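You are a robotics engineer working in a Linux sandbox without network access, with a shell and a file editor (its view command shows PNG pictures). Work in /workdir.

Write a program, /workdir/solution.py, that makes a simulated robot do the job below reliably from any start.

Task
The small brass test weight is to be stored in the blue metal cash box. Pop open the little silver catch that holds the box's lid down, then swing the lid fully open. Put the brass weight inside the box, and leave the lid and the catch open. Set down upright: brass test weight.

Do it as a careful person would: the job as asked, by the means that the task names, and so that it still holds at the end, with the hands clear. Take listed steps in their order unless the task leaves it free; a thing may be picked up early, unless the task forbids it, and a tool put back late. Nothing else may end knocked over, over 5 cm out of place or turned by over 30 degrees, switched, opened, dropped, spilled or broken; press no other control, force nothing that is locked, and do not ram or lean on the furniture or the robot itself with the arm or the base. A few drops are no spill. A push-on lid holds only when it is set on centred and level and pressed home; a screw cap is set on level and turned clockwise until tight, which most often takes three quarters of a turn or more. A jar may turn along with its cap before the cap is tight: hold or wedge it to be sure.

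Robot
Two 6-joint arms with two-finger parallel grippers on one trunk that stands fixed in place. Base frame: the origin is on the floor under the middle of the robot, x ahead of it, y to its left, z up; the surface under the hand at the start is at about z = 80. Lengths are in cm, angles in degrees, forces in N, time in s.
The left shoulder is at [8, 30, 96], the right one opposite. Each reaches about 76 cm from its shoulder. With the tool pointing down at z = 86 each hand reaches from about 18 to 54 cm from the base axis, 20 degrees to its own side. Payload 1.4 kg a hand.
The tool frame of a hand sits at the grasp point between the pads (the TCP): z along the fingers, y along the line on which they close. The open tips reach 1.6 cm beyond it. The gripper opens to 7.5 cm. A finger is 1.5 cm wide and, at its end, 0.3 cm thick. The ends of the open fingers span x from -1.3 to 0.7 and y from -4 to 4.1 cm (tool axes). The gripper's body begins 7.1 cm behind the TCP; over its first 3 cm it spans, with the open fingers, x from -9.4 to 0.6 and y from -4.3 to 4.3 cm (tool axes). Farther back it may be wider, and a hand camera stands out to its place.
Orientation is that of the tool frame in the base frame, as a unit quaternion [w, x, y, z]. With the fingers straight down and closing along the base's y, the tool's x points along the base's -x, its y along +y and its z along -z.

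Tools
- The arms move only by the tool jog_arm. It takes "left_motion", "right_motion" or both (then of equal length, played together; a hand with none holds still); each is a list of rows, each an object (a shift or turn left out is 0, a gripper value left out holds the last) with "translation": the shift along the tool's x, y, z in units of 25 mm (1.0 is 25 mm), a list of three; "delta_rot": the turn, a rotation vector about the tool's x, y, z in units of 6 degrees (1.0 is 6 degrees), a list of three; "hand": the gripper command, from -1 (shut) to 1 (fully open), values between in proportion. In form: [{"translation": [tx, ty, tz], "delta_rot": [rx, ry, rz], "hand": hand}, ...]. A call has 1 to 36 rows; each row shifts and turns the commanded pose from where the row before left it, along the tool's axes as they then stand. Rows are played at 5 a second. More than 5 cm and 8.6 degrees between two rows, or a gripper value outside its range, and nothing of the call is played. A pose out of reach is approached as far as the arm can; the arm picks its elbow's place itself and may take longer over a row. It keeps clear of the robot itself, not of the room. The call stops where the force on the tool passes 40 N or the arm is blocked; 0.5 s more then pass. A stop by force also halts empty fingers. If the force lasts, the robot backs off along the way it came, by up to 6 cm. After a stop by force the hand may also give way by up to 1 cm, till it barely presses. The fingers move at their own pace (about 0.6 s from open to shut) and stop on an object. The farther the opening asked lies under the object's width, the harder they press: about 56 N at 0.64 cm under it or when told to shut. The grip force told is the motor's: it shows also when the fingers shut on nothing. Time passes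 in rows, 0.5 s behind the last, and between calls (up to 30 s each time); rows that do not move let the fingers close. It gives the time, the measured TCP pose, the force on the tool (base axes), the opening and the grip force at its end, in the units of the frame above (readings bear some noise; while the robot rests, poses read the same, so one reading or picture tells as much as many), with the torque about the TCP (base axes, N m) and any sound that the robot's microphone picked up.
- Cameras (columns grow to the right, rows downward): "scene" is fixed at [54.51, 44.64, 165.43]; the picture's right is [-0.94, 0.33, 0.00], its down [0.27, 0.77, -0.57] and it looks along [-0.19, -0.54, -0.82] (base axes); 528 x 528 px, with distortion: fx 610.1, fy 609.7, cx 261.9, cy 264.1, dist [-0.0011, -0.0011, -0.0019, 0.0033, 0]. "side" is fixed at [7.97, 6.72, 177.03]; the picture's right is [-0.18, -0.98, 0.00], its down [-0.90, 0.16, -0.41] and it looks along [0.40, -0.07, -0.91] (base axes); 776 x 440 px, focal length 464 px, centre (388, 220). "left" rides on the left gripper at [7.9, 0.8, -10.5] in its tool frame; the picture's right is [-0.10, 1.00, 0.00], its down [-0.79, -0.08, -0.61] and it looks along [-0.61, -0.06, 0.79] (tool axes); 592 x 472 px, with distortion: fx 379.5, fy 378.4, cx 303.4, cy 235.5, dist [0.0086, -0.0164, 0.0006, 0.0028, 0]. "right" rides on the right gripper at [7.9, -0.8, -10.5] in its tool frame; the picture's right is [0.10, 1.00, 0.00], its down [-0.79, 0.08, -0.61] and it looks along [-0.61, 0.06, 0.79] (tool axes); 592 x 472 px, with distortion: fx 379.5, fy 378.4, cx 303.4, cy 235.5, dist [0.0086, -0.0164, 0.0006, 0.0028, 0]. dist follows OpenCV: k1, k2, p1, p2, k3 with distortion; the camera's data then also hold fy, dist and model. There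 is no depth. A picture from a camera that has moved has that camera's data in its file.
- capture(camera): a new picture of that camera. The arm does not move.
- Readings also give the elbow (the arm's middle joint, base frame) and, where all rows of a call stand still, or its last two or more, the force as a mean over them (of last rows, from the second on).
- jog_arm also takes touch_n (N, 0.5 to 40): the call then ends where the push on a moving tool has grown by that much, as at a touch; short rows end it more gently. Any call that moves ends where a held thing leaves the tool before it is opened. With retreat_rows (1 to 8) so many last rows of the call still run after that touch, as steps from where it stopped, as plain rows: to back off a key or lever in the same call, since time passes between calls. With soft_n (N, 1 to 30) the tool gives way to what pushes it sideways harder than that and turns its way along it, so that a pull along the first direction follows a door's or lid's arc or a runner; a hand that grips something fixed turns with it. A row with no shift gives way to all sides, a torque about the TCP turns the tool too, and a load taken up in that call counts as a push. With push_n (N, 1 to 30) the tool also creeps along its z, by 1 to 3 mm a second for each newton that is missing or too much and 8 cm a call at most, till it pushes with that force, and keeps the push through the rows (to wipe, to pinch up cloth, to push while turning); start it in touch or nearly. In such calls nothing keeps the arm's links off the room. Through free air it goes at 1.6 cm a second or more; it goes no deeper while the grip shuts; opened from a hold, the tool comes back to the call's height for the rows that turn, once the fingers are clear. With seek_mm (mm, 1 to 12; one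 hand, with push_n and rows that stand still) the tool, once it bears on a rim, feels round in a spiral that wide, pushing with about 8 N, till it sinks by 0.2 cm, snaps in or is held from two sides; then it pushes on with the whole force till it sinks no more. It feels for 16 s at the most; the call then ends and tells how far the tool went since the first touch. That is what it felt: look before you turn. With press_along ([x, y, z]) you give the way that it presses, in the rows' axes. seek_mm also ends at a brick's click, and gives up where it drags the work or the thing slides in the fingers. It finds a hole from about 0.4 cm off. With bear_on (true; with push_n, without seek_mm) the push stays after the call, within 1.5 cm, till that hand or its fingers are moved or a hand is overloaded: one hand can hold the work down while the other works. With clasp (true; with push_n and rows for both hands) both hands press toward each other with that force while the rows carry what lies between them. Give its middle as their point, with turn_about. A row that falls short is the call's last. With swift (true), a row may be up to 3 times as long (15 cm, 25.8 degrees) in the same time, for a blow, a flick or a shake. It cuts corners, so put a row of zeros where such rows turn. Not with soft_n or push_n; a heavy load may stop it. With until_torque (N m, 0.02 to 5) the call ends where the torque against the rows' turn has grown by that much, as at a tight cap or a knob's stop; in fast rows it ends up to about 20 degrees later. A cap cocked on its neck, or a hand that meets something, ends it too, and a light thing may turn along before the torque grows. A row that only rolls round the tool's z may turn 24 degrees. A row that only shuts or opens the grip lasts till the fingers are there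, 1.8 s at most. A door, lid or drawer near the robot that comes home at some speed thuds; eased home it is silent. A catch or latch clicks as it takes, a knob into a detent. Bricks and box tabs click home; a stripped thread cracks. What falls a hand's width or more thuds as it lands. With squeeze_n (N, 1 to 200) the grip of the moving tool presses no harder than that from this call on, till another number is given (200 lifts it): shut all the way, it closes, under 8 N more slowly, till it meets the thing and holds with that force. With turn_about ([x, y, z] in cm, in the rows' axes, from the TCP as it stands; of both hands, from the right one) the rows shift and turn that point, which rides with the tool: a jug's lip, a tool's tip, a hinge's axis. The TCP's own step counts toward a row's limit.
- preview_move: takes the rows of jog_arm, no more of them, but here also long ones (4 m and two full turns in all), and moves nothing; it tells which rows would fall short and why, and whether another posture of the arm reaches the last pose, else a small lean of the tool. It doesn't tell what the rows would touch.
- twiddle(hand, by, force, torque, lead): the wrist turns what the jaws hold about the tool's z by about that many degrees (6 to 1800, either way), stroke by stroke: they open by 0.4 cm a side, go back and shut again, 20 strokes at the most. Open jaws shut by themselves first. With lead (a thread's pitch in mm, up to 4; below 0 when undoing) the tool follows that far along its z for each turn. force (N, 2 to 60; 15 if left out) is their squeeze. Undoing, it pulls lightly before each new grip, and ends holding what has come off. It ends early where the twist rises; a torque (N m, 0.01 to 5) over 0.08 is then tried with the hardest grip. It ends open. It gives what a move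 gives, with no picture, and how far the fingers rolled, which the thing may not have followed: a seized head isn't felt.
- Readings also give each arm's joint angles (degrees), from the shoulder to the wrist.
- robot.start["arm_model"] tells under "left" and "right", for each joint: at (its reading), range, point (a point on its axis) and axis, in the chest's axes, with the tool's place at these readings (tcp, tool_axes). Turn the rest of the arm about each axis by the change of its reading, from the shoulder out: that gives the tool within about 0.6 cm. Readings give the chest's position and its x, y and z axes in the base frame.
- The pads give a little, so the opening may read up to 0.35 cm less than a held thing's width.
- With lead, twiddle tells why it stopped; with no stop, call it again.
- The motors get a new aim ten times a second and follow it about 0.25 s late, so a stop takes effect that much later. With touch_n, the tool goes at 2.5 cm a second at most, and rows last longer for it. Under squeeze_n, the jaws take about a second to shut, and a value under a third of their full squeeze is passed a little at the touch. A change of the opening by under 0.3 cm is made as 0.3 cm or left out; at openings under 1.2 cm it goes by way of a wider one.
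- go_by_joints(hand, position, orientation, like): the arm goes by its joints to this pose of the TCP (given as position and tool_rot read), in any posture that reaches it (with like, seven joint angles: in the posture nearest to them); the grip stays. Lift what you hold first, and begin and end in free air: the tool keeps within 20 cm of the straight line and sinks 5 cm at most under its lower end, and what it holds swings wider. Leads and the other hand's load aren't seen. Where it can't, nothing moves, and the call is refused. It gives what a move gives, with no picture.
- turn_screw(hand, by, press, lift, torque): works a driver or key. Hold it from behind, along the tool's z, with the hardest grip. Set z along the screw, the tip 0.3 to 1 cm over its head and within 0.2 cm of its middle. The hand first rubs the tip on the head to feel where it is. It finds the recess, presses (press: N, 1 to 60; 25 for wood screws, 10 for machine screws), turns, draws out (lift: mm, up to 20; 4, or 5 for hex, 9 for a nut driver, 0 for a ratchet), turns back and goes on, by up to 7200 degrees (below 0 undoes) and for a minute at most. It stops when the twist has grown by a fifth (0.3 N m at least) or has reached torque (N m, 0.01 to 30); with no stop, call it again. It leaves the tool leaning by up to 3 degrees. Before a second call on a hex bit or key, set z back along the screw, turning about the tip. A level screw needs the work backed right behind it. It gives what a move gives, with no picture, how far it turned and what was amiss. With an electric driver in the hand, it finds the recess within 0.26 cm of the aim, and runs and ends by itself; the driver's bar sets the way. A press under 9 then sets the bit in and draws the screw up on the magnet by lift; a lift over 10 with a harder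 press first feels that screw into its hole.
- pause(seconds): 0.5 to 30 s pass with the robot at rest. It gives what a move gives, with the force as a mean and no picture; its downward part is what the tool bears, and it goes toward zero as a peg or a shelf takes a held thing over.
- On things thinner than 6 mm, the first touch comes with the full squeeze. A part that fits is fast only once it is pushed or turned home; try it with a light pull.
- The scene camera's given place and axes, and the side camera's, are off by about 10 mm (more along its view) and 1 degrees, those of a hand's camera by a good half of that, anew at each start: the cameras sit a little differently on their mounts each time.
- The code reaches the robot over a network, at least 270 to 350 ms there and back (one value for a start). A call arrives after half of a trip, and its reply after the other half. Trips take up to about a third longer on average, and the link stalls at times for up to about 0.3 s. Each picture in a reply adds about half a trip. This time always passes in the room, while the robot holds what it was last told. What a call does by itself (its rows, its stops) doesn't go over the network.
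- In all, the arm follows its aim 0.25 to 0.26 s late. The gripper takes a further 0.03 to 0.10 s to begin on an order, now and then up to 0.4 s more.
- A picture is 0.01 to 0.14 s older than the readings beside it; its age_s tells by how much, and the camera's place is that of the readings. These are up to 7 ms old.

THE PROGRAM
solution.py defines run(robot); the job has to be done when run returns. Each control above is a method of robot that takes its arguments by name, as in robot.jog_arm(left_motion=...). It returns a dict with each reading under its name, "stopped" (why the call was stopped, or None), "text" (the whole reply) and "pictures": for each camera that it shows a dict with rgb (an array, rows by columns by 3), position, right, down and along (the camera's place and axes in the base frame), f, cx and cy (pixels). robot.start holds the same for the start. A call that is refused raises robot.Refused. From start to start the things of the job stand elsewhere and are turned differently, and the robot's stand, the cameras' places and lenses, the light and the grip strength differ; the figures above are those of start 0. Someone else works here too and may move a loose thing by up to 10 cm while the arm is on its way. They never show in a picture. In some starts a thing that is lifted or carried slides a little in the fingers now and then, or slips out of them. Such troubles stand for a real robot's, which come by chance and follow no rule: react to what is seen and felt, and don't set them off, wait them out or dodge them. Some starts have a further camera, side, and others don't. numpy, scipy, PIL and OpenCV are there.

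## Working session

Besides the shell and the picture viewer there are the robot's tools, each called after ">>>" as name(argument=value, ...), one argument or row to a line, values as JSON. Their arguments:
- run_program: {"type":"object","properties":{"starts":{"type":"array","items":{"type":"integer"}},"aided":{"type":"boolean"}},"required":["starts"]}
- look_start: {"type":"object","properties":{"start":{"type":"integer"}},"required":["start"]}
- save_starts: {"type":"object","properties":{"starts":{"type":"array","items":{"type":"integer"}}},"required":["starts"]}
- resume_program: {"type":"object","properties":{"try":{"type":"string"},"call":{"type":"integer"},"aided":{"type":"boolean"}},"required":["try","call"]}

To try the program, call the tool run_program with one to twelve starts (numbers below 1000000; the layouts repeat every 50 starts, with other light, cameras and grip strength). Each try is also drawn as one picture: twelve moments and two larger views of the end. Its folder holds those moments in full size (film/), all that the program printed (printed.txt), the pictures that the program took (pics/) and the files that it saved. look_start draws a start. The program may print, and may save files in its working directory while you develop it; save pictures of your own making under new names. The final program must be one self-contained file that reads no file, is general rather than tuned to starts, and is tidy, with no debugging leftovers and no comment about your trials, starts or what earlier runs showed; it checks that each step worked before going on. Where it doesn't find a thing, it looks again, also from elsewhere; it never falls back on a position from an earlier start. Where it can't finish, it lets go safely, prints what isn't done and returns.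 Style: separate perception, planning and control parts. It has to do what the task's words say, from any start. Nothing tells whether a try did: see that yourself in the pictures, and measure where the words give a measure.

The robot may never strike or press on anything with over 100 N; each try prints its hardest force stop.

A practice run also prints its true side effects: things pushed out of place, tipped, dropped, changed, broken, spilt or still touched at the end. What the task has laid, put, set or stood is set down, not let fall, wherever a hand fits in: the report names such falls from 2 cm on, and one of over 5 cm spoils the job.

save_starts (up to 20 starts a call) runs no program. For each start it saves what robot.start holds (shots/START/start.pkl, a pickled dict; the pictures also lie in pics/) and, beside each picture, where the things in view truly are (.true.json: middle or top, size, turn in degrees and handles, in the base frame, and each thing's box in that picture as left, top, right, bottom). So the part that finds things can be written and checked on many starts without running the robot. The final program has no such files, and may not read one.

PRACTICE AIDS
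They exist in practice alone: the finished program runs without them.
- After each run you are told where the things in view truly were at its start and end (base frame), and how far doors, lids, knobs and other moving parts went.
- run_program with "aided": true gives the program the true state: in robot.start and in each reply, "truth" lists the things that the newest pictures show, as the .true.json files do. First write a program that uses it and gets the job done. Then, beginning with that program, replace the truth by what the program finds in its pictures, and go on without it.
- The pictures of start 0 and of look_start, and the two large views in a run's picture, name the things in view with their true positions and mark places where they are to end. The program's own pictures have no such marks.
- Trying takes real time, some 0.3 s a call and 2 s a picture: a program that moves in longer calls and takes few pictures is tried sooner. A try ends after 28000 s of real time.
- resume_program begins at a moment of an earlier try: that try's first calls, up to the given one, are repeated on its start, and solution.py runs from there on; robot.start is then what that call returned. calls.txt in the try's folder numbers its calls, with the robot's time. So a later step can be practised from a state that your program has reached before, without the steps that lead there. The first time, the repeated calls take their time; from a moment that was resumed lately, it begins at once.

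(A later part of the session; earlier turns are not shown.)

```bash
cd /workdir; cat src/b_perception.py
```

```text
# ======================================================================================
# Perception
# ======================================================================================

TABLE = 80.0
# One finger's outline as its hand camera sees it, from the pad's plane: back edge, then slanted edge.
FINGER_OUTLINE = (np.array([(0.65, 2.38, -6.68), (0.68, 2.34, -4.94), (0.67, 0.75, -1.11), (0.70, 0.26, 1.55)]),
                  np.array([(0.68, 0.0, 1.55), (-0.40, 0.0, 1.55), (-1.70, 0.02, 0.21), (-5.76, 0.31, -4.19)]))


def camera_pose(picture):
    axes = np.stack([picture["right"], picture["down"], picture["along"]], 1)
    return pose(Rotation.from_matrix(axes).as_matrix(), picture["position"])


class View:
    """A picture with its camera. Points are given in the camera's frame unless a pose comes with them."""

    def __init__(self, picture, name):
        self.name, self.rgb, self.frame = name, np.asarray(picture["rgb"]), camera_pose(picture)
        self.focal = np.array([picture["f"], picture.get("fy", picture["f"])], float)
        self.centre = np.array([picture["cx"], picture["cy"]], float)
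        self.distortion = np.array(picture.get("dist", np.zeros(5)), float)
        self.size = np.array(self.rgb.shape[1::-1])
        self.colour = np.log(cv2.GaussianBlur(self.rgb.astype(np.float32), (0, 0), 0.8) + 16.0)
        self.blue = self.colour[..., 2] - 0.7 * self.colour[..., 0] - 0.3 * self.colour[..., 1]
        self.free = np.ones(self.rgb.shape[:2], np.uint8)

    def project(self, points, T=None):
        points = points if T is None else apply(T, points)
        depth = points[..., 2:]
        x, y = np.moveaxis(np.clip(points[..., :2] / np.maximum(depth, 0.5), -20, 20), -1, 0)
        k1, k2, p1, p2, k3 = self.distortion
        r = np.minimum(x * x + y * y, 1.5)
        gain = 1 + r * (k1 + r * (k2 + r * k3))
        near = r < 1.5
        bent = np.stack([x * gain + near * (2 * p1 * x * y + p2 * (r + 2 * x * x)),
                         y * gain + near * (p1 * (r + 2 * y * y) + 2 * p2 * x * y)], -1)
        return bent * self.focal + self.centre

    def rays(self, pixels):
        """Directions in the camera's frame."""
        matrix = np.array([[self.focal[0], 0, self.centre[0]], [0, self.focal[1], self.centre[1]], [0, 0, 1]])
        flat = cv2.undistortPoints(np.asarray(pixels, float).reshape(-1, 1, 2), matrix, self.distortion)[:, 0]
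        return unit(np.c_[flat, np.ones(len(flat))]).reshape(np.shape(pixels)[:-1] + (3,))

    def nearest(self, image, pixels):
        index = np.clip(np.rint(pixels), 0, self.size - 1).astype(np.intp)
        return image[index[..., 1], index[..., 0]]

    def shows(self, pixels):
        inside = ((pixels > 2) & (pixels < self.size - 3)).all(-1)
        return inside & (self.nearest(self.free, pixels) > 0)

    def smooth(self, pixels):
        where = [pixels[..., 1], pixels[..., 0]]
        return np.stack([map_coordinates(self.colour[..., c], where, order=1, mode="nearest") for c in range(3)], -1)

    def fill(self, image, points, value):
        """Paints the convex outline of some points."""
        hull = cv2.convexHull(np.rint(self.project(points) * 16).astype(np.int32))
        cv2.fillConvexPoly(image, hull, value, shift=4)

    def cover_spheres(self, centres, radii):
        for centre, radius in zip(centres, radii):
            if centre[2] > radius + 1.0:
                pixel = self.project(centre)
                cv2.circle(self.free, tuple(int(v) for v in pixel), int(radius * self.focal[0] / centre[2]) + 1, 0, -1)

    def cover_brass(self):
        self.free &= 1 - cv2.dilate(cv2.morphologyEx((brass_map(self) > 0.5).astype(np.uint8), cv2.MORPH_OPEN,
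                                                     np.ones((5, 5), np.uint8)), np.ones((11, 11), np.uint8))

    def cover_hand(self, mount, width):
        """Masks the gripper that carries this camera."""
        back = inverse(mount)
        for sign in (-1, 1):
            sections = [[(x, sign * (width / 2 + y), z) for x in (slant, FINGER_BACK) for y in (-0.1, thick)]
                        for z, slant, thick in FINGER]
            for near, far in zip(sections, sections[1:]):
                self.fill(self.free, apply(back, near + far), 0)
        self.fill(self.free, apply(back, grid((-9.4, 0.9), (-max(4.4, width / 2 + 2.4), max(4.4, width / 2 + 2.4)),
                                              (-10.0, -6.8))), 0)
        self.free = cv2.erode(self.free, np.ones((9, 9), np.uint8))


class Outline:
    """Sample points on the edges of a model, each with its edge's direction and a step into the part."""

    def __init__(self, points, along, inward, rim):
        self.points, self.along, self.inward, self.rim = points, along, inward, rim

    def __len__(self):
        return len(self.points)

    def pick(self, chosen):
        return Outline(self.points[chosen], self.along[chosen], self.inward[chosen], self.rim[chosen])

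    def plus(self, other):
        return Outline(np.r_[self.points, other.points], np.r_[self.along, other.along],
                       np.r_[self.inward, other.inward], np.r_[self.rim, other.rim])

    def in_picture(self, view, T):
        """Pixels of the points, and unit normals that point out of the part."""
        pixels = view.project(self.points, T)
        along = unit(view.project(self.points + 0.05 * self.along, T) - pixels)
        normals = along[..., ::-1] * (-1, 1)
        inward = view.project(self.points + 0.05 * self.inward, T) - pixels
        return pixels, np.where((normals * inward).sum(-1, keepdims=True) > 0, -normals, normals)


def block_outline(blocks, eye, spacing, hiders=()):
    """The edges of blocks that an eye sees; `rim` marks those with nothing of the blocks behind them."""
    found = [np.zeros((0, 10))]
    for block in blocks:
        local, R = at(inverse(block.frame), eye) - block.middle, block.frame[:3, :3]
        for a, sb, sc in itertools.product(range(3), (-1, 1), (-1, 1)):
            b, c = (a + 1) % 3, (a + 2) % 3
            facing = int(local[b] * sb > block.half[b]) + int(local[c] * sc > block.half[c])
            count = round(2 * block.half[a] / spacing)
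            if facing and count:
                points = np.zeros((count, 3))
                points[:, a] = ((np.arange(count) + 0.5) / count * 2 - 1) * block.half[a]
                points[:, b], points[:, c] = sb * block.half[b], sc * block.half[c]
                inward = -sb * R[:, b] - sc * R[:, c]
                found.append(np.c_[apply(block.frame, points + block.middle), np.tile(R[:, a], (count, 1)),
                                   np.tile(inward, (count, 1)), np.full(count, facing == 1)])
    table = np.concatenate(found)
    outline = Outline(table[:, :3], table[:, 3:6], table[:, 6:9], table[:, 9] > 0)
    hidden = np.zeros(len(outline), bool)
    beyond = eye + 3.0 * (outline.points - 0.1 * outline.inward - eye)
    for block in tuple(blocks) + tuple(hiders):
        hidden |= block.grown(-0.03).hides(eye, outline.points)
    for block in blocks:
        outline.rim &= ~block.hides(eye, beyond)
    return outline.pick(~hidden)


def find_edges(view, pixels, normals, reach):
    """The strongest colour step within `reach` pixels along each normal: its offset and its size."""
    steps = np.arange(-reach - 1.0, reach + 1.01, 0.5)
    profile = view.smooth(pixels[:, None] + steps[:, None] * normals[:, None])
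    size = norm(profile[:, 4:] - profile[:, :-4])
    best = np.clip((size * (1 - 0.35 * (steps[2:-2] / reach) ** 2)).argmax(1), 1, size.shape[1] - 2)
    before, peak, after = (size[np.arange(len(best)), best + k] for k in (-1, 0, 1))
    fraction = np.clip((before - after) / np.minimum(before + after - 2 * peak, -1e-6) / 2, -1, 1)
    return steps[2:-2][best] + 0.5 * fraction, np.where(peak >= np.maximum(before, after) * 0.9, peak, 0.0)


def align(view, outline, place, x, spread, reaches=(5, 3, 2, 2)):
    """Fits the numbers x, of which `place` makes the outline's pose, to the picture's edges.

    The prior of x is 0 with the given spread. Returns x, its covariance, and how surely each
    point of the outline lies on an edge.
    """
    x = np.array(x, float)
    for reach in reaches:
        pixels, normals = outline.in_picture(view, place(x))
        offsets, sizes = find_edges(view, pixels, normals, reach)
        trust = view.shows(pixels) * np.clip((sizes - 0.04) / 0.12, 0, 1)
        targets = pixels + offsets[:, None] * normals
        for _ in range(3):
            tried = view.project(outline.points, place(x + np.r_[[np.zeros(len(x))], 1e-3 * np.eye(len(x))]))
            errors = ((tried - targets) * normals).sum(-1)
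            slopes = (errors[1:] - errors[0]) / 1e-3
            weights = trust / (1 + (errors[0] / (0.35 * reach)) ** 2) / 10.0
            information = (slopes * weights) @ slopes.T + np.diag(1.0 / spread ** 2)
            x -= np.linalg.solve(information, slopes @ (weights * errors[0]) + x / spread ** 2)
    return x, np.linalg.inv(information), trust * (np.abs(errors[0]) < 1.3)


def calibrate_mount(views, mount, width):
    """Where a hand camera truly sits, from the fingers in its pictures. Returns the pose and its support."""
    rows = []
    for sign, (edge, inward) in itertools.product((-1, 1), zip(FINGER_OUTLINE, (-Y, Y))):
        for a, b in zip(edge, edge[1:]):
            count = max(4, round(3.5 * norm(b - a)))
            for share in (np.arange(count) + 0.5) / count:
                if (a + share * (b - a))[2] > -5.6:
                    row = np.array([a + share * (b - a) + width / 2 * Y, unit(b - a), inward])
                    rows.append(row * (1, sign, 1))
    points, along, inward = np.moveaxis(np.array(rows), 1, 0)
    outline = Outline(points, along, inward, np.ones(len(points), bool))

    def place(x):
        return inverse(nudge(mount, x, mount[:3, 3]))

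    shifts = np.c_[grid(*[np.arange(-2.1, 2.11, 0.15)] * 3), np.zeros((29 ** 3, 3))]
    sparse = outline.pick(slice(None, None, 3))
    best = (mount, 0.0)
    for view in views:
        normals = 4.0 * sparse.in_picture(view, inverse(mount))[1]
        pixels = view.project(sparse.points, place(shifts))
        light = view.colour[..., 2]
        step = view.nearest(light, pixels + normals) - view.nearest(light, pixels - normals)
        x = shifts[np.clip(step, -0.3, 0.5).sum(-1).argmax()]
        x, _, on_edge = align(view, outline, place, x, np.array([0.6] * 3 + [0.4] * 3), (7, 5, 3, 2, 2))
        if on_edge.mean() > best[1]:
            best = (inverse(place(x)), on_edge.mean())
    return best


def box_blocks(lid):
    """The box's big parts at a lid angle."""
    return (SHUT_BOX,) if lid < 1.0 else (BODY, LID.moved(lid_frame(lid)))


def solid_parts(lid):
    """The parts of the box that hide things."""
    return box_blocks(lid) if lid < 1.0 else WALLS + box_blocks(lid)[1:]


def box_fittings(lid, catch=None):
    """The box's small silver parts; the catch is among them where its angle is known."""
    parts = [block.moved(lid_frame(lid)) for block in (TAB, PIN)]
    return tuple(parts + ([] if catch is None else [block.moved(catch_frame(catch)) for block in CATCH]))


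def edge_steps(view, outline, T, gap):
    """For poses T and the outline's points: the colour step across it, the gain in blue, and whether it is in view."""
    pixels, normals = outline.in_picture(view, T)
    inner, outer = pixels - gap * normals, pixels + gap * normals
    step = np.clip(norm(view.nearest(view.colour, inner) - view.nearest(view.colour, outer)) / 0.4, 0, 1)
    bluer = np.clip((view.nearest(view.blue, inner) - view.nearest(view.blue, outer)) / 0.2, -0.5, 1)
    return step, bluer, view.shows(inner) & view.shows(outer)


def box_contrast(view, outline, T, gap):
    """How well the poses T put the box's outline between blue and less blue, and its creases on steps."""
    step, bluer, shown = edge_steps(view, outline, T, gap)
    return np.where(shown, np.where(outline.rim, 0.75 * bluer + 0.25 * step, 0.5 * step), 0.25).mean(-1)


def fitting_contrast(view, outline, T, gap):
    """How well the poses T put the outline of silver parts on colour steps."""
    step, _, shown = edge_steps(view, outline, T, gap)
    return np.where(shown, step, 0.4).sum(-1) / max(len(outline), 12)


def edge_support(view, outline, T, reach=1.5):
    """The share of an outline's points in view that lie on an edge, and how many are in view."""
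    pixels, normals = outline.in_picture(view, T)
    shown = view.shows(pixels)
    if not shown.any():
        return 0.0, 0
    _, sizes = find_edges(view, pixels[shown], normals[shown], reach)
    return float(np.clip((sizes - 0.05) / 0.25, 0, 1).mean()), int(shown.sum())


def distinct(candidates, scores, count, apart):
    """The best candidates that differ by more than `apart` in some number."""
    kept = []
    for index in np.argsort(-scores)[:3000]:
        if all((np.abs(candidates[index] - other) > apart).any() for other in kept):
            kept.append(candidates[index])
            if len(kept) == count:
                break
    return np.array(kept)


class BoxFit:
    """A pose of the box in a camera's frame, and the change of the camera's pose that gives it."""

    def __init__(self, relative, change, covariance, support, contrast, detail):
        self.relative, self.change, self.covariance = relative, change, covariance
        self.support, self.contrast, self.detail = support, contrast, detail
        self.quality, self.surprise = support + contrast + detail, 0.0

    def is_good(self):
        return (self.support > 0.5 and self.contrast > 0.2 and self.detail > 0.35
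                and self.quality > 1.4 + 0.1 * max(self.surprise - 3.0, 0.0))


def fit_box(view, camera, covariance, lid, fittings=()):
    """Finds the box in a picture, from a guess of the camera's pose in the box's frame and its covariance."""
    root, blocks = np.linalg.cholesky(covariance), box_blocks(lid)

    def place(x):
        return inverse(nudge(camera, x @ root.T, BODY.middle))

    def outlines_at(x, spacing):
        eye = inverse(place(x))[:3, 3]
        return block_outline(blocks, eye, spacing, fittings), block_outline(fittings, eye, spacing / 3, blocks)

    random = np.random.default_rng(1)
    big, small = outlines_at(np.zeros(6), 2.4)
    scale = view.focal[0] / max(norm(camera[:3, 3]), 15.0)
    crowd = random.normal(size=(3000, 6)) * 1.4
    for gap, width in ((1.0, 0.35), (0.7, 0.2), (0.45, 0.12), (0.3, 0.07), (0.2, 0.04)):
        poses = place(crowd)
        scores = (box_contrast(view, big, poses, max(2.0, gap * scale)) - 0.003 * (crowd ** 2).sum(-1)
                  + 0.4 * fitting_contrast(view, small, poses, max(1.5, 0.3 * gap * scale)))
        parents = crowd[np.argsort(-scores)[:int(200 * gap)]]
        crowd = parents[random.integers(len(parents), size=1200)] + random.normal(size=(1200, 6)) * width
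    fits = []
    for x in np.r_[distinct(parents, -np.arange(len(parents)), 4, 0.25), [np.zeros(6)]]:
        big, small = outlines_at(x, 0.6)
        x, spread, on_edge = align(view, big.plus(small.pick(small.rim)), place, x, np.ones(6), (8, 5, 3, 2, 2))
        shown = view.shows(view.project(big.points, place(x))).sum()
        detail, count = edge_support(view, small, place(x))
        fits.append(BoxFit(place(x), root @ x, root @ spread @ root.T,
                           on_edge[:len(big)].sum() / max(shown, 0.25 * len(big)), box_contrast(view, big, place(x), 3.0),
                           (detail * count + 0.55 * 20) / (count + 20)))
    return max(fits, key=lambda fit: fit.quality)


def search_box(view, camera, lid):
    """Looks all over the counter for the box. Returns its pose there, and the fit."""
    places = grid(np.arange(20.0, 95.0, 1.5), np.arange(-55.0, 55.0, 1.5), (TABLE,))
    back = inverse(camera)
    core = view.project(places[:, None] + grid((-4, 0, 4), (-4, 0, 4), (6,)), back)
    blue = np.where(view.shows(core), view.nearest(view.blue, core), 0.0).mean(-1)
    places = places[np.argsort(-blue)[:500]]
    guesses, scores = [], []
    for yaw in np.arange(0.0, 180.0 if lid < 1.0 else 360.0, 6.0):
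        boxes = pose(turn(Z, yaw), places)
        outline = block_outline(box_blocks(lid), at(inverse(boxes[0]), camera[:3, 3]), 3.0)
        guesses.append(np.c_[places, np.full(len(places), yaw)])
        scores.append(box_contrast(view, outline, back @ boxes, 1.2 * view.focal[0] / norm(camera[:3, 3] - places[0])))
    covariance = np.diag([1.6, 1.6, 1.2, 1.0, 1.0, 5.0]) ** 2
    fits = [fit_box(view, inverse(pose(turn(Z, guess[3]), guess[:3])) @ camera, covariance, lid)
            for guess in distinct(np.concatenate(guesses), np.concatenate(scores), 4, np.array([3, 3, 1, 15]))]
    fit = max(fits, key=lambda fit: fit.quality)
    box = camera @ fit.relative
    return pose(turn(Z, heading(box)), (box[0, 3], box[1, 3], TABLE)), fit


def facing_evidence(view, relative):
    """Above 0 where the tab and the catch show on the side that the pose calls the front."""
    votes = []
    for T in (relative, relative @ pose(turn(Z, 180.0))):
        parts = [edge_support(view, block_outline(blocks, inverse(T)[:3, 3], 0.25, (SHUT_BOX,)), T)
                 for blocks in ((TAB,), (HOOK_BAR, WING))]
        votes.append(sum((share - 0.35) * min(1.0, count / 25) for share, count in parts))
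    return votes[0] - votes[1]


CATCH_ANGLES = np.arange(0.0, CATCH_OPEN + 1, 2.0)


def catch_evidence(view, relative, lid):
    """How well the picture agrees with each of CATCH_ANGLES."""
    eye = inverse(relative)[:3, 3]
    others = box_blocks(lid) + box_fittings(lid)
    known = view.project(block_outline(others, eye, 0.04).points, relative)
    taken = np.ones(view.free.shape, np.uint8)
    taken[tuple(np.clip(np.rint(known), 0, view.size - 1).astype(int).T[::-1])] = 0
    taken = cv2.distanceTransform(taken, cv2.DIST_L2, 3) < 2.5
    shifts = grid(*[np.arange(-3.0, 3.1, 1.0)] * 2)
    evidence = []
    for angle in CATCH_ANGLES:
        outline = block_outline([block.moved(catch_frame(angle)) for block in (HOOK_ARM, HOOK_BAR, WING)], eye, 0.12,
                                others + (HUB.moved(catch_frame(angle)),))
        pixels, normals = outline.in_picture(view, relative)
        counts = view.shows(pixels) & ~view.nearest(taken, pixels)
        pixels = pixels + shifts[:, None]
        across, along = (norm(view.nearest(view.colour, pixels + step) - view.nearest(view.colour, pixels - step))
                         for step in (1.3 * normals, 1.3 * normals[:, ::-1] * (-1, 1)))
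        across = np.clip((across - along) / 0.25, 0, 1)
        scores = ((across - 0.25) * counts * np.where(outline.rim, 1.0, 0.5)).sum(-1) * 0.12
        evidence.append((scores - 0.04 * (shifts ** 2).sum(-1)).max())
    return np.array(evidence)


def counter_edge(views, cameras, box):
    """How far ahead of the robot the light counter begins against the dark floor; at the latest, it does at the box."""
    ahead, across = box[0, 3] + np.arange(-32.0, -3.0, 0.5), np.arange(-35.0, 45.0)
    points, steps = grid(ahead, across, (TABLE,)).reshape(len(ahead), -1, 3), 0.0
    for view, camera in zip(views, cameras):
        near, far = (view.project(points + shift * X, inverse(camera)) for shift in (-1.5, 1.5))
        step = view.nearest(view.colour[..., 2], far) - view.nearest(view.colour[..., 2], near)
        steps = steps + (np.clip(step, -0.8, 0.8) * view.shows(near) * view.shows(far)).sum(-1)
    steps = np.convolve(steps, np.ones(5) / 5, "same")
    return ahead[steps.argmax()] if steps.max() > 6.0 else apply(box, BODY.corners())[:, 0].min()


def brass_map(view):
    """From 0 to 1, how much each pixel looks like brass."""
    red, green, blue = np.moveaxis(view.colour, -1, 0)
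    yellow = np.clip(((red + green) / 2 - blue - 0.08) / 0.25, 0, 1)
    return yellow * np.clip(np.minimum(0.62 - (red - green), red - green + 0.25) / 0.12, 0, 1) * view.free


class WeightMatcher:
    """Tells how well poses of the weight, near a point in the camera's frame, cover the brass in a picture."""

    PARTS = [np.array([(r * math.cos(a), r * math.sin(a), z) for r, z in rings for a in np.radians(np.arange(0, 360, 20))])
             for rings in WEIGHT_RINGS]
    SIZE, REACH = 96, 6.5

    def __init__(self, view, centre, hiders):
        self.view, self.middle = view, view.project(centre)
        self.step = 2 * self.REACH * view.focal[0] / norm(centre) / (centre[2] / norm(centre)) ** 1.5 / self.SIZE
        offsets = (grid(*[np.arange(self.SIZE)] * 2)[:, ::-1] - self.SIZE / 2) * self.step
        pixels = self.middle + offsets
        shown = view.shows(pixels)
        brass = view.nearest(brass_map(view), pixels) * shown
        points = view.rays(pixels) * norm(centre)
        for block in hiders:
            shown &= ~block.hides(np.zeros(3), points) | (brass > 0.5)
        self.shown, self.brass = shown.astype(np.float32), (brass * shown).astype(np.float32)

    def cover(self, poses):
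        """For each pose, the pixels that the weight covers."""
        masks = np.zeros((len(poses), self.SIZE, self.SIZE), np.uint8)
        for part in self.PARTS:
            corners = ((self.view.project(part, poses) - self.middle) / self.step + self.SIZE / 2) * 16
            for mask, points in zip(masks, np.rint(corners).astype(np.int32)):
                cv2.fillConvexPoly(mask, cv2.convexHull(points), 1, shift=4)
        return masks.reshape(len(poses), -1).astype(np.float32)

    def match(self, poses):
        """1 where the weight covers all the brass and nothing else; what is hidden counts for little."""
        masks = self.cover(poses)
        shown = masks @ self.shown
        return 2 * (masks @ self.brass) / (shown + self.brass.sum() + 0.08 * (masks.sum(-1) - shown) + 1.0)

    def fit(self, place, spread, loose):
        """The best pose that `place` makes of some numbers, and its match. Numbers cost the less the looser they are."""
        def judge(numbers):
            return self.match(place(numbers)) - 0.01 * ((numbers / loose) ** 2).sum(-1)

        seeds = scatter(300, *[(-2 * width, 2 * width) for width in spread])
        numbers, score = evolve(judge, seeds, 0.4 * np.array(spread), rounds=7, size=90)
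        return place(numbers[None])[0], score


def find_weight(view, camera, box, lid, allowed, bias):
    """Looks for the weight at points that a function allows. Returns its pose and match.

    It is taken to stand unless lying matches better by `bias`.
    """
    back, best = inverse(camera), (None, 0.0)
    hiders = [block.moved(back @ box) for block in solid_parts(lid)]
    blobs = cv2.morphologyEx((brass_map(view) > 0.5).astype(np.uint8), cv2.MORPH_CLOSE, np.ones((5, 5), np.uint8))
    _, _, sizes, middles = cv2.connectedComponentsWithStats(blobs)
    rays = view.rays(middles) @ camera[:3, :3].T
    ranges = (camera[2, 3] - TABLE - 2.8) / np.maximum(-rays[:, 2], 0.05)
    points = camera[:3, 3] + ranges[:, None] * rays
    shares = sizes[:, cv2.CC_STAT_AREA] * (ranges / view.focal[0]) ** 2 / 20.0
    likely = np.flatnonzero((shares > 0.15) & (shares < 4.0) & allowed(points))
    for index in sorted(likely, key=lambda index: abs(math.log(shares[index])))[:4]:
        matcher = WeightMatcher(view, at(back, points[index]), hiders)
        inside = BODY.distance(at(inverse(box), points[index])) < 0
        foot = np.array([points[index, 0], points[index, 1], TABLE + FLOOR * inside])
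        upright = matcher.fit(lambda x: back @ standing(foot + x), (1.0, 1.0, 0.3), (20, 20, 0.7))
        toppled = matcher.fit(lambda x: back @ lying(foot + x[:, :3], x[:, 3]), (0.6, 0.6, 0.3, 90), (20, 20, 0.7, 1e6))
        relative, score = upright if upright[1] > toppled[1] - bias else toppled
        if score > best[1]:
            best = (camera @ relative, score)
    return best


def find_load(view, mount, grasp):
    """The pose of the tool in the frame of the weight that it holds, starting from a guess, and the match."""
    guess, back = inverse(grasp), inverse(mount)
    centre = at(guess, WEIGHT_CORE)
    matcher = WeightMatcher(view, at(back, centre), ())
    relative, score = matcher.fit(lambda x: back @ nudge(guess, np.c_[x[:, :3], 0 * x[:, 3], x[:, 3], 0 * x[:, 3]], centre),
                                  (0.5, 0.1, 0.5, 8.0), (0.7, 0.2, 0.7, 10.0))
    return inverse(mount @ relative), score


class Tracker:
    """A Kalman filter over the box's place, the errors of the arms' readings and those of the fixed cameras."""

    ARM_SPREAD = (0.4, 0.8, 0.6, 1.8, 1.0, 2.0, 0.5, 0.4, 0.5, 0.4, 0.6, 0.1)
    ARM_DRIFT = np.array([0.0, 0.0, 0.0, 0.4, 0.3, 0.4, 0.15, 0.15, 0.15, 0.0, 0.0, 0.0])
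    CAMERA_SPREAD = (1.0, 1.0, 1.3, 0.8, 0.8, 0.8)
    FIT_ERROR = np.array([0.03, 0.03, 0.03, 0.12, 0.12, 0.12])

    def __init__(self, arms, fixed):
        self.arms, self.fixed, self.mounts, self.last_joints = arms, fixed, {}, {}
        spreads, self.slots = [1.0, 1.0, 1.0], {"box": slice(0, 3)}
        for name in list(arms) + list(fixed):
            spread = self.ARM_SPREAD if name in arms else self.CAMERA_SPREAD
            self.slots[name] = slice(len(spreads), len(spreads) + len(spread))
            spreads += spread
        self.state, self.covariance = np.zeros(len(spreads)), np.diag(spreads) ** 2

    def box(self, state=None):
        x, y, yaw = (self.state if state is None else state)[:3]
        return pose(turn(Z, yaw), (x, y, TABLE))

    def arm(self, side, state=None):
        return self.arms[side].corrected((self.state if state is None else state)[self.slots[side]].copy())

    def camera(self, name, joints=None, state=None):
        if name in self.arms:
            return self.arm(name, state).tool(joints) @ self.mounts[name]
        errors = (self.state if state is None else state)[self.slots[name]]
        return nudge(self.fixed[name], errors, self.fixed[name][:3, 3])

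    def loosen(self, name, spread):
        self.covariance[self.slots[name], self.slots[name]] += np.diag(spread) ** 2

    def put_box(self, box, spread=(2.0, 2.0, 3.0)):
        self.state[:3] = box[0, 3], box[1, 3], heading(box)
        self.covariance[:3, :] = self.covariance[:, :3] = 0.0
        self.loosen("box", spread)

    def observe(self, view, joints, lids, catch=None, doubt=(0.0, 0.0, 0.0)):
        """Fits the box at some lid angles, and takes in the best fit if it is good. Returns it and its lid angle.

        `doubt` tells how far the box may have been moved meanwhile.
        """
        name = view.name
        if name in self.arms:
            moved = norm(joints - self.last_joints.get(name, joints))
            self.loosen(name, self.ARM_DRIFT * min(1.0, 0.2 + moved / 60))
            self.last_joints[name] = joints
        covariance = self.covariance.copy()
        covariance[:3, :3] += np.diag(doubt) ** 2
        states = self.state + np.r_[[np.zeros(len(self.state))], 1e-3 * np.eye(len(self.state))]
        cameras = np.array([inverse(self.box(state)) @ self.camera(name, joints, state) for state in states])
        changes = cameras[1:] @ inverse(cameras[0])
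        slopes = np.c_[at(changes, BODY.middle) - BODY.middle, rotation_vector(changes[:, :3, :3])].T / 1e-3
        expected = slopes @ covariance @ slopes.T + np.diag(self.FIT_ERROR) ** 2
        fit, lid = max(((fit_box(view, cameras[0], expected, lid, box_fittings(lid, catch)), lid) for lid in lids),
                       key=lambda pair: pair[0].quality)
        fit.surprise = math.sqrt(fit.change @ np.linalg.solve(expected, fit.change))
        if fit.is_good():
            gain = covariance @ slopes.T @ np.linalg.inv(expected)
            self.state += gain @ fit.change
            self.covariance = covariance - gain @ (expected - fit.covariance) @ gain.T
        return fit, lid
```

```bash
cd /workdir; cat src/c_planning.py src/d_catch.py
```

```text
# ======================================================================================
# Planning
# ======================================================================================

CHEST = Block((-12, -42, 70), (14, 42, 88))
DOWN = np.diag([-1.0, 1.0, -1.0])
HOPELESS = -1000.0


def attitude(numbers):
    """Tool rotations from a tilt away from straight down (two numbers) and a roll."""
    numbers = np.asarray(numbers, float)
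    return rotation(numbers[..., :3] * (1, 1, 0)) @ DOWN @ turn(Z, numbers[..., 2])


def reward(slack, plenty):
    """0 for plenty of slack, -1 for none, and steeply less where slack is missing."""
    share = np.minimum(np.asarray(slack, float) / plenty, 1.0)
    return np.where(share > 0, -(1 - share) ** 2, -1 + 20 * share)


def reachable_first(room, judge, limit=600, rank=None):
    """Scores from a costly judge, which only gets the indices of some candidates that are within reach."""
    scores = HOPELESS + room
    chosen = np.flatnonzero(room > 0)
    chosen = (chosen if rank is None else chosen[np.argsort(rank[chosen])])[:limit]
    if len(chosen):
        scores[chosen] = np.maximum(judge(chosen), HOPELESS / 2)
    return scores


class Space:
    """What an arm has to keep clear of: the counter, some blocks, and the other arm's spheres."""

    def __init__(self, blocks, spheres=None):
        self.blocks, self.spheres = tuple(blocks), spheres

    def plus(self, blocks):
        return Space(self.blocks + tuple(blocks), self.spheres)

    def distance(self, points, counter=True):
        gaps = points[..., 2] - TABLE if counter else np.inf
        for block in self.blocks + (CHEST,):
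            gaps = np.minimum(gaps, block.distance(points))
        if self.spheres is not None:
            centres, radii = self.spheres
            flat = points.reshape(-1, 3)
            near = np.flatnonzero(((flat > centres.min(0) - 14) & (flat < centres.max(0) + 14)).all(-1))
            apart = np.full(len(flat), 8.0)
            apart[near] = (cdist(flat[near], centres) - radii).min(-1, initial=8.0)
            gaps = np.minimum(gaps, apart.reshape(gaps.shape))
        return gaps

    def gaps(self, arm, q, width):
        """Clearance of the fingers, and of the rest of the arm."""
        centres, radii = arm.spheres(q, width)
        return split_gaps(self.distance(centres), radii)


def split_gaps(distances, radii):
    fingers = int((radii == 0).sum())
    return distances[..., :fingers].min(-1), (distances[..., fingers:] - radii[fingers:]).min(-1)


def box_obstacles(lid, catch):
    """The box's parts, with its thin walls made thicker toward the outside."""
    walls = tuple(Block(wall.low - 1.2 * (wall.high < 0) * (1, 1, 0), wall.high + 1.2 * (wall.low > 0) * (1, 1, 0))
                  for wall in WALLS)
    parts = [block.moved(catch_frame(catch)) for block in (HOOK_ARM, HOOK_BAR, WING)]
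    if lid is not None:
        parts += [block.moved(lid_frame(lid)) for block in (LID, TAB)]
    return tuple(parts) + (walls if lid is not None and lid > 60 else (BODY,))


def shop_blocks(edge, box):
    """Room for the shop's own things, behind the counter's edge: low ones first, nearer on the left, then tall ones."""
    behind = apply(box, BODY.corners())[:, 0].max()
    return [Block((edge + 31.0, box[1, 3] + 15.0, 70), (200, 150, 88)),
            Block((max(edge + 40.0, behind + 2.0), -150, 70), (200, 150, 87.5)),
            Block((max(edge + 45.0, behind + 6.0), -150, 70), (200, 150, 200))]


def stand_off(arm, T, space, width, distance=4.5):
    """The pose that is farthest in the open of those at a distance from T."""
    shifts = distance * unit(scatter(200, (-1, 1), (-1, 1), (-0.2, 1)))
    poses = shifted(T, shifts[:, None] * np.array([[0.15], [0.4], [0.7], [1.0]]))
    q, room = arm.solve(poses)
    gaps = np.minimum(*space.gaps(arm, q, width))
    return poses[(gaps[:, -1] + 3 * np.minimum(gaps.min(-1), 1.0) + np.minimum(room.min(-1), 3.0)).argmax(), -1]


def plan_route(arm, start, goal, space, width, load=None, margin=3.0):
    """Tool poses on a smooth, free way between two joint vectors, or None.

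    `load` holds points on what is carried, in the tool's frame.
    """
    def curve(bends, count):
        t = np.linspace(0, 1, count)[:, None]
        bends = bends.reshape(-1, 2, 1, 6)
        return start + t * (goal - start) + 4 * t * (1 - t) * ((1 - t) * bends[:, 0] + t * bends[:, 1])

    def clearance(q):
        gaps = np.minimum(*space.gaps(arm, q, width))
        if load is not None:
            gaps = np.minimum(gaps, space.distance(apply(arm.tool(q), load)).min(-1))
        return gaps

    first, last = clearance(np.array([start, goal]))

    def rate(bends, count):
        q = curve(bends, count)
        steps = norm(np.diff(arm.tool(q)[..., :3, 3], axis=-2)) + 0.05 * norm(np.diff(q, axis=-2))
        gone = np.c_[np.zeros(len(q)), np.cumsum(steps, -1)]
        need = np.minimum(margin, np.minimum(first + 0.25 * gone, last + 0.25 * (gone[:, -1:] - gone)))
        room = np.minimum(q - arm.limits[:, 0], arm.limits[:, 1] - q).min(-1)
        room = np.minimum(room, 0.3 * (q[..., 2] - arm.straight))
        room = room - np.minimum(2.0, np.minimum(room[:, :1], room[:, -1:]))
        return np.minimum(np.minimum(clearance(q) - need, room).min(-1), 0.0), gone[:, -1]

    def judge(bends):
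        missing, length = rate(bends, 22)
        return 40 * missing - length

    bends = np.zeros(12)
    if rate(bends, 60)[0][0] < -0.1:
        spread = np.tile([25.0, 35.0, 30.0, 35.0, 30.0, 20.0], 2)
        random = np.random.default_rng(2)
        seeds = (np.tile(random.normal(size=(300, 6)), 2) + 0.5 * random.normal(size=(300, 12))) * spread
        bends, _ = evolve(judge, seeds * random.uniform(0.2, 1.0, (300, 1)), 0.4 * spread, rounds=7, size=70)
    missing, length = rate(bends, 80)
    if missing[0] < -0.4 * margin:
        return None
    return arm.tool(curve(bends, max(2, math.ceil(length[0] / 0.7)))[0, 1:])


def in_sight(lens, cameras, points, hiders):
    """For camera poses (n) and points (m): whether each shows, clear of the picture's edge and the fingers."""
    pixels = lens.project(points, inverse(cameras))
    seen = lens.shows(pixels) & ((pixels > 25) & (pixels < lens.size - 25)).all(-1)
    for block in hiders:
        seen &= ~block.hides(cameras[:, None, :3, 3], points)
    return seen


def plan_look(arm, lens, mount, points, hiders, distance, near, loyalty, space, width, margin=4.0):
    """Joints from which the hand camera sees most of the points from about a distance, or None.

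    Each degree by which the joints differ from `near` costs `loyalty`; seeing all points is worth 6.
    """
    middle = points.mean(0)

    def cameras_of(numbers):
        R = attitude(numbers) @ mount[:3, :3]
        ray = unit(np.c_[numbers[:, 4:6], np.ones(len(numbers))])
        return holding(R, ray * numbers[:, 3:4], middle)

    def judge(numbers):
        cameras = cameras_of(numbers)
        q, room = arm.solve(cameras @ inverse(mount))
        change = norm((q - near) * (1, 1, 1, 1, 1, 0.6))

        def score(chosen):
            seen = in_sight(lens, cameras[chosen], points, hiders).mean(-1)
            gaps = np.minimum(*space.gaps(arm, q[chosen], width))
            steep = np.minimum(unit(cameras[chosen, :3, 3] - middle)[:, 2], 0.6)
            return (6 * seen + reward(gaps - margin, 2.0) + 0.5 * reward(room[chosen] - 3, 10.0) + 1.5 * steep
                    - 4 * np.log(np.maximum(numbers[chosen, 3], 1) / distance) ** 2 - loyalty * change[chosen])
        return reachable_first(room, score, rank=change * loyalty + np.arange(len(room)) % 7 / 3)

    seeds = scatter(20000, (-85, 85), (-95, 60), (-180, 180), (0.8 * distance, 1.6 * distance), (-0.4, 0.4), (-0.45, 0.1))
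    numbers, _ = evolve(judge, seeds, np.array([12, 12, 20, 4, 0.12, 0.12]))
    q, room = arm.solve(cameras_of(numbers[None])[0] @ inverse(mount))
    return q if room > 1 and min(space.gaps(arm, q, width)) > margin - 1 else None


# ---- The catch ----

class CatchModel:
    """Tells how far fingers that move past the shut box turn its catch."""

    ANGLES = np.linspace(0.0, CATCH_OPEN, 31)
    LOW, CELL, SHAPE = np.array([-5.0, -11.0, 2.6]), 0.1, np.array([72, 36, 66])
    LONGEST_JUMP = 4
    # Of each part, only this range of y counts: a finger that merely grazes a part slides off it.
    SURE_HOLD = ((-8.7, -8.4), (-8.7, -8.5), (-8.7, -8.4), (-10.2, -8.9))

    def __init__(self):
        cells = self.LOW + self.CELL * grid(*[np.arange(n) + 0.5 for n in self.SHAPE])
        self.blocked = np.zeros(len(cells), np.int32)
        for bit, angle in enumerate(self.ANGLES):
            for block, (front, back) in zip(CATCH, self.SURE_HOLD):
                core = (cells[:, 1] > front) & (cells[:, 1] < back)
                self.blocked[core & (block.moved(catch_frame(angle)).distance(cells) < 0)] |= 1 << bit
        self.blocked[np.minimum(SHUT_BOX.distance(cells), PIN.distance(cells)) < 0.04] = (1 << len(self.ANGLES)) - 1

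    def push(self, angle, rotations, places):
        """The catch's angle after each of the places (..., steps, 3) of the TCP, and whether the tool gets there."""
        skin = np.rint(SKIN @ np.swapaxes(rotations, -1, -2) / self.CELL).astype(np.int32)
        places = np.floor((places - self.LOW) / self.CELL).astype(np.int32)
        index = np.full(places.shape[:-2], round(angle / self.ANGLES[1]))
        going, angles, reached = np.ones(index.shape, bool), [], []
        for step in range(places.shape[-2]):
            cell = 0
            for axis, size in enumerate(self.SHAPE):
                cell = cell * int(size) + np.clip(skin[..., axis] + places[..., step, axis, None], 0, int(size) - 1)
            free = (~np.bitwise_or.reduce(self.blocked[cell], -1) & ((1 << len(self.ANGLES)) - 1)) >> index
            jump = np.log2(np.maximum(free & -free, 1)).astype(int)
            going = going & (free > 0) & (jump <= (self.LONGEST_JUMP if step else 0))
            index = index + jump * going
            angles.append(self.ANGLES[index])
            reached.append(going)
        return np.stack(angles, -1), np.stack(reached, -1)

    def follow(self, angle, poses):
        """The catch's angle after the tool has gone through some poses."""
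        for T in np.concatenate([line(A, B, 0.15) for A, B in zip(poses, poses[1:])]):
            cells = np.clip((apply(T, SKIN) - self.LOW) / self.CELL, 0, self.SHAPE - 1).astype(int)
            blocked = self.blocked[np.ravel_multi_index(cells.T, self.SHAPE)]
            blocked = np.bitwise_or.reduce(blocked[blocked != (1 << len(self.ANGLES)) - 1])
            index = round(angle / self.ANGLES[1])
            free = [k for k in range(index, len(self.ANGLES)) if not blocked >> k & 1] + [len(self.ANGLES) - 1]
            if free[0] - index <= self.LONGEST_JUMP:
                angle = self.ANGLES[free[0]]
        return angle


class Stroke:
    """A straight push of the shut fingers on the catch, in the box's frame."""

    def __init__(self, side, start, way, length, angle, score):
        self.side, self.start, self.way, self.length, self.angle, self.score = side, start, way, length, angle, score
        self.hover = shifted(start, -HOVER * way)


HOVER = 1.5
WOBBLES = 0.22 * np.r_[[np.zeros(3)], grid((-1, 1), (-1, 1), (-1, 1))]


def plan_stroke(model, arm, box, angle, space, now, failed=()):
    """The push that turns the catch farthest from this angle, even if the fingers are a little off.

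    It keeps away from the strokes that have failed.
    """
    travel, goal = np.arange(-2.1, 4.0, 0.15), CATCH_OPEN if angle > 22 else 40.0

    def strokes(numbers):
        return holding(box[:3, :3].T @ attitude(numbers), TIP, numbers[:, 3:6]), unit(numbers[:, 6:])

    def outcome(T, way):
        places = T[:, None, None, :3, 3] + WOBBLES[:, None] + travel[:, None] * way[:, None, None]
        angles, reached = model.push(angle, T[:, None, :3, :3], places)
        angles = np.minimum(angles, goal)
        useful = np.where(reached & (angles < angles[..., -1:]), travel + 0.15, travel[0]).max(-1)
        return angles, np.minimum(np.quantile(useful, 0.8, axis=1) + 0.2, travel[-1])

    def judge(numbers):
        T, way = strokes(numbers)
        room = np.minimum(*(arm.solve(box @ shifted(T, s * way))[1] for s in (travel[0] - HOVER, 1.0)))

        def score(chosen):
            angles, end = outcome(T[chosen], way[chosen])
            marks = np.stack([np.full(len(chosen), travel[0] - HOVER), end + 0.5], 1)
            q, ends = arm.solve(box @ shifted(T[chosen, None], marks[..., None] * way[chosen, None]))
            fingers, rest = space.gaps(arm, q, 0.0)
            effort = np.maximum(angles[..., 3:] - angles[..., :-3] - 11.0, 0).sum(-1).mean(-1) / 3
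            spread = (angles.std(1) * np.gradient(angles.mean(1), axis=-1)).sum(-1) / (goal - angle + 5)
            gain = 0.6 * angles[..., -1].mean(-1) + 0.4 * angles[..., -1].min(-1) - goal
            alike = sum(np.exp(-(norm(rotation_vector(T[chosen, :3, :3] @ other.start[:3, :3].T)) / 30) ** 2)
                        for other in failed)
            return ((gain - effort * (0.25 + 0.5 * norm(way[chosen, :2])) - spread) / 4 - 1.5 * alike
                    - 8 * np.maximum(way[chosen, 1] - 0.03, 0)
                    + 2 * reward(np.minimum(ends.min(-1), room[chosen]) - 2, 8.0)
                    + 2 * reward(rest.min(-1) - 0.7, 1.5) + 2 * reward(fingers[:, 0] - 0.5, 1.0)
                    - 0.006 * norm(q[:, 0] - now))
        return reachable_first(room - 2, score, 700)

    random = np.random.default_rng(0)
    turns = scatter(30000, (-75, 75), (-85, 45), (-180, 180))
    pointing = attitude(turns)[:, :, 2] @ box[:3, :3]
    turns, pointing = turns[pointing[:, 1] > -0.6], pointing[pointing[:, 1] > -0.6]
    results = []
    for spot in ((0.7, -8.6, 8.5), (0.4, -9.9, 6.0)):
        spots = at(catch_frame(angle), spot) + 0.35 * random.normal(size=turns.shape)
        slope = np.radians(random.uniform(0.7 * angle - 10, 25 + angle, len(turns)))
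        ways = np.c_[-np.cos(slope), np.minimum(pointing[:, 1], 0) * np.sin(slope), -np.sin(slope)]
        seeds = np.c_[turns, spots, unit(ways) + 0.12 * random.normal(size=turns.shape)]
        results.append(evolve(judge, seeds, np.array([10, 10, 20] + [0.35] * 3 + [0.15] * 3), rounds=8, size=130))
    numbers, score = max(results, key=lambda result: result[1])
    T, way = strokes(numbers[None])
    angles, end = outcome(T, way)
    return Stroke(arm.side, shifted(T[0], travel[0] * way[0]), way[0], end[0] - travel[0], angles[0, :, -1], score)
```

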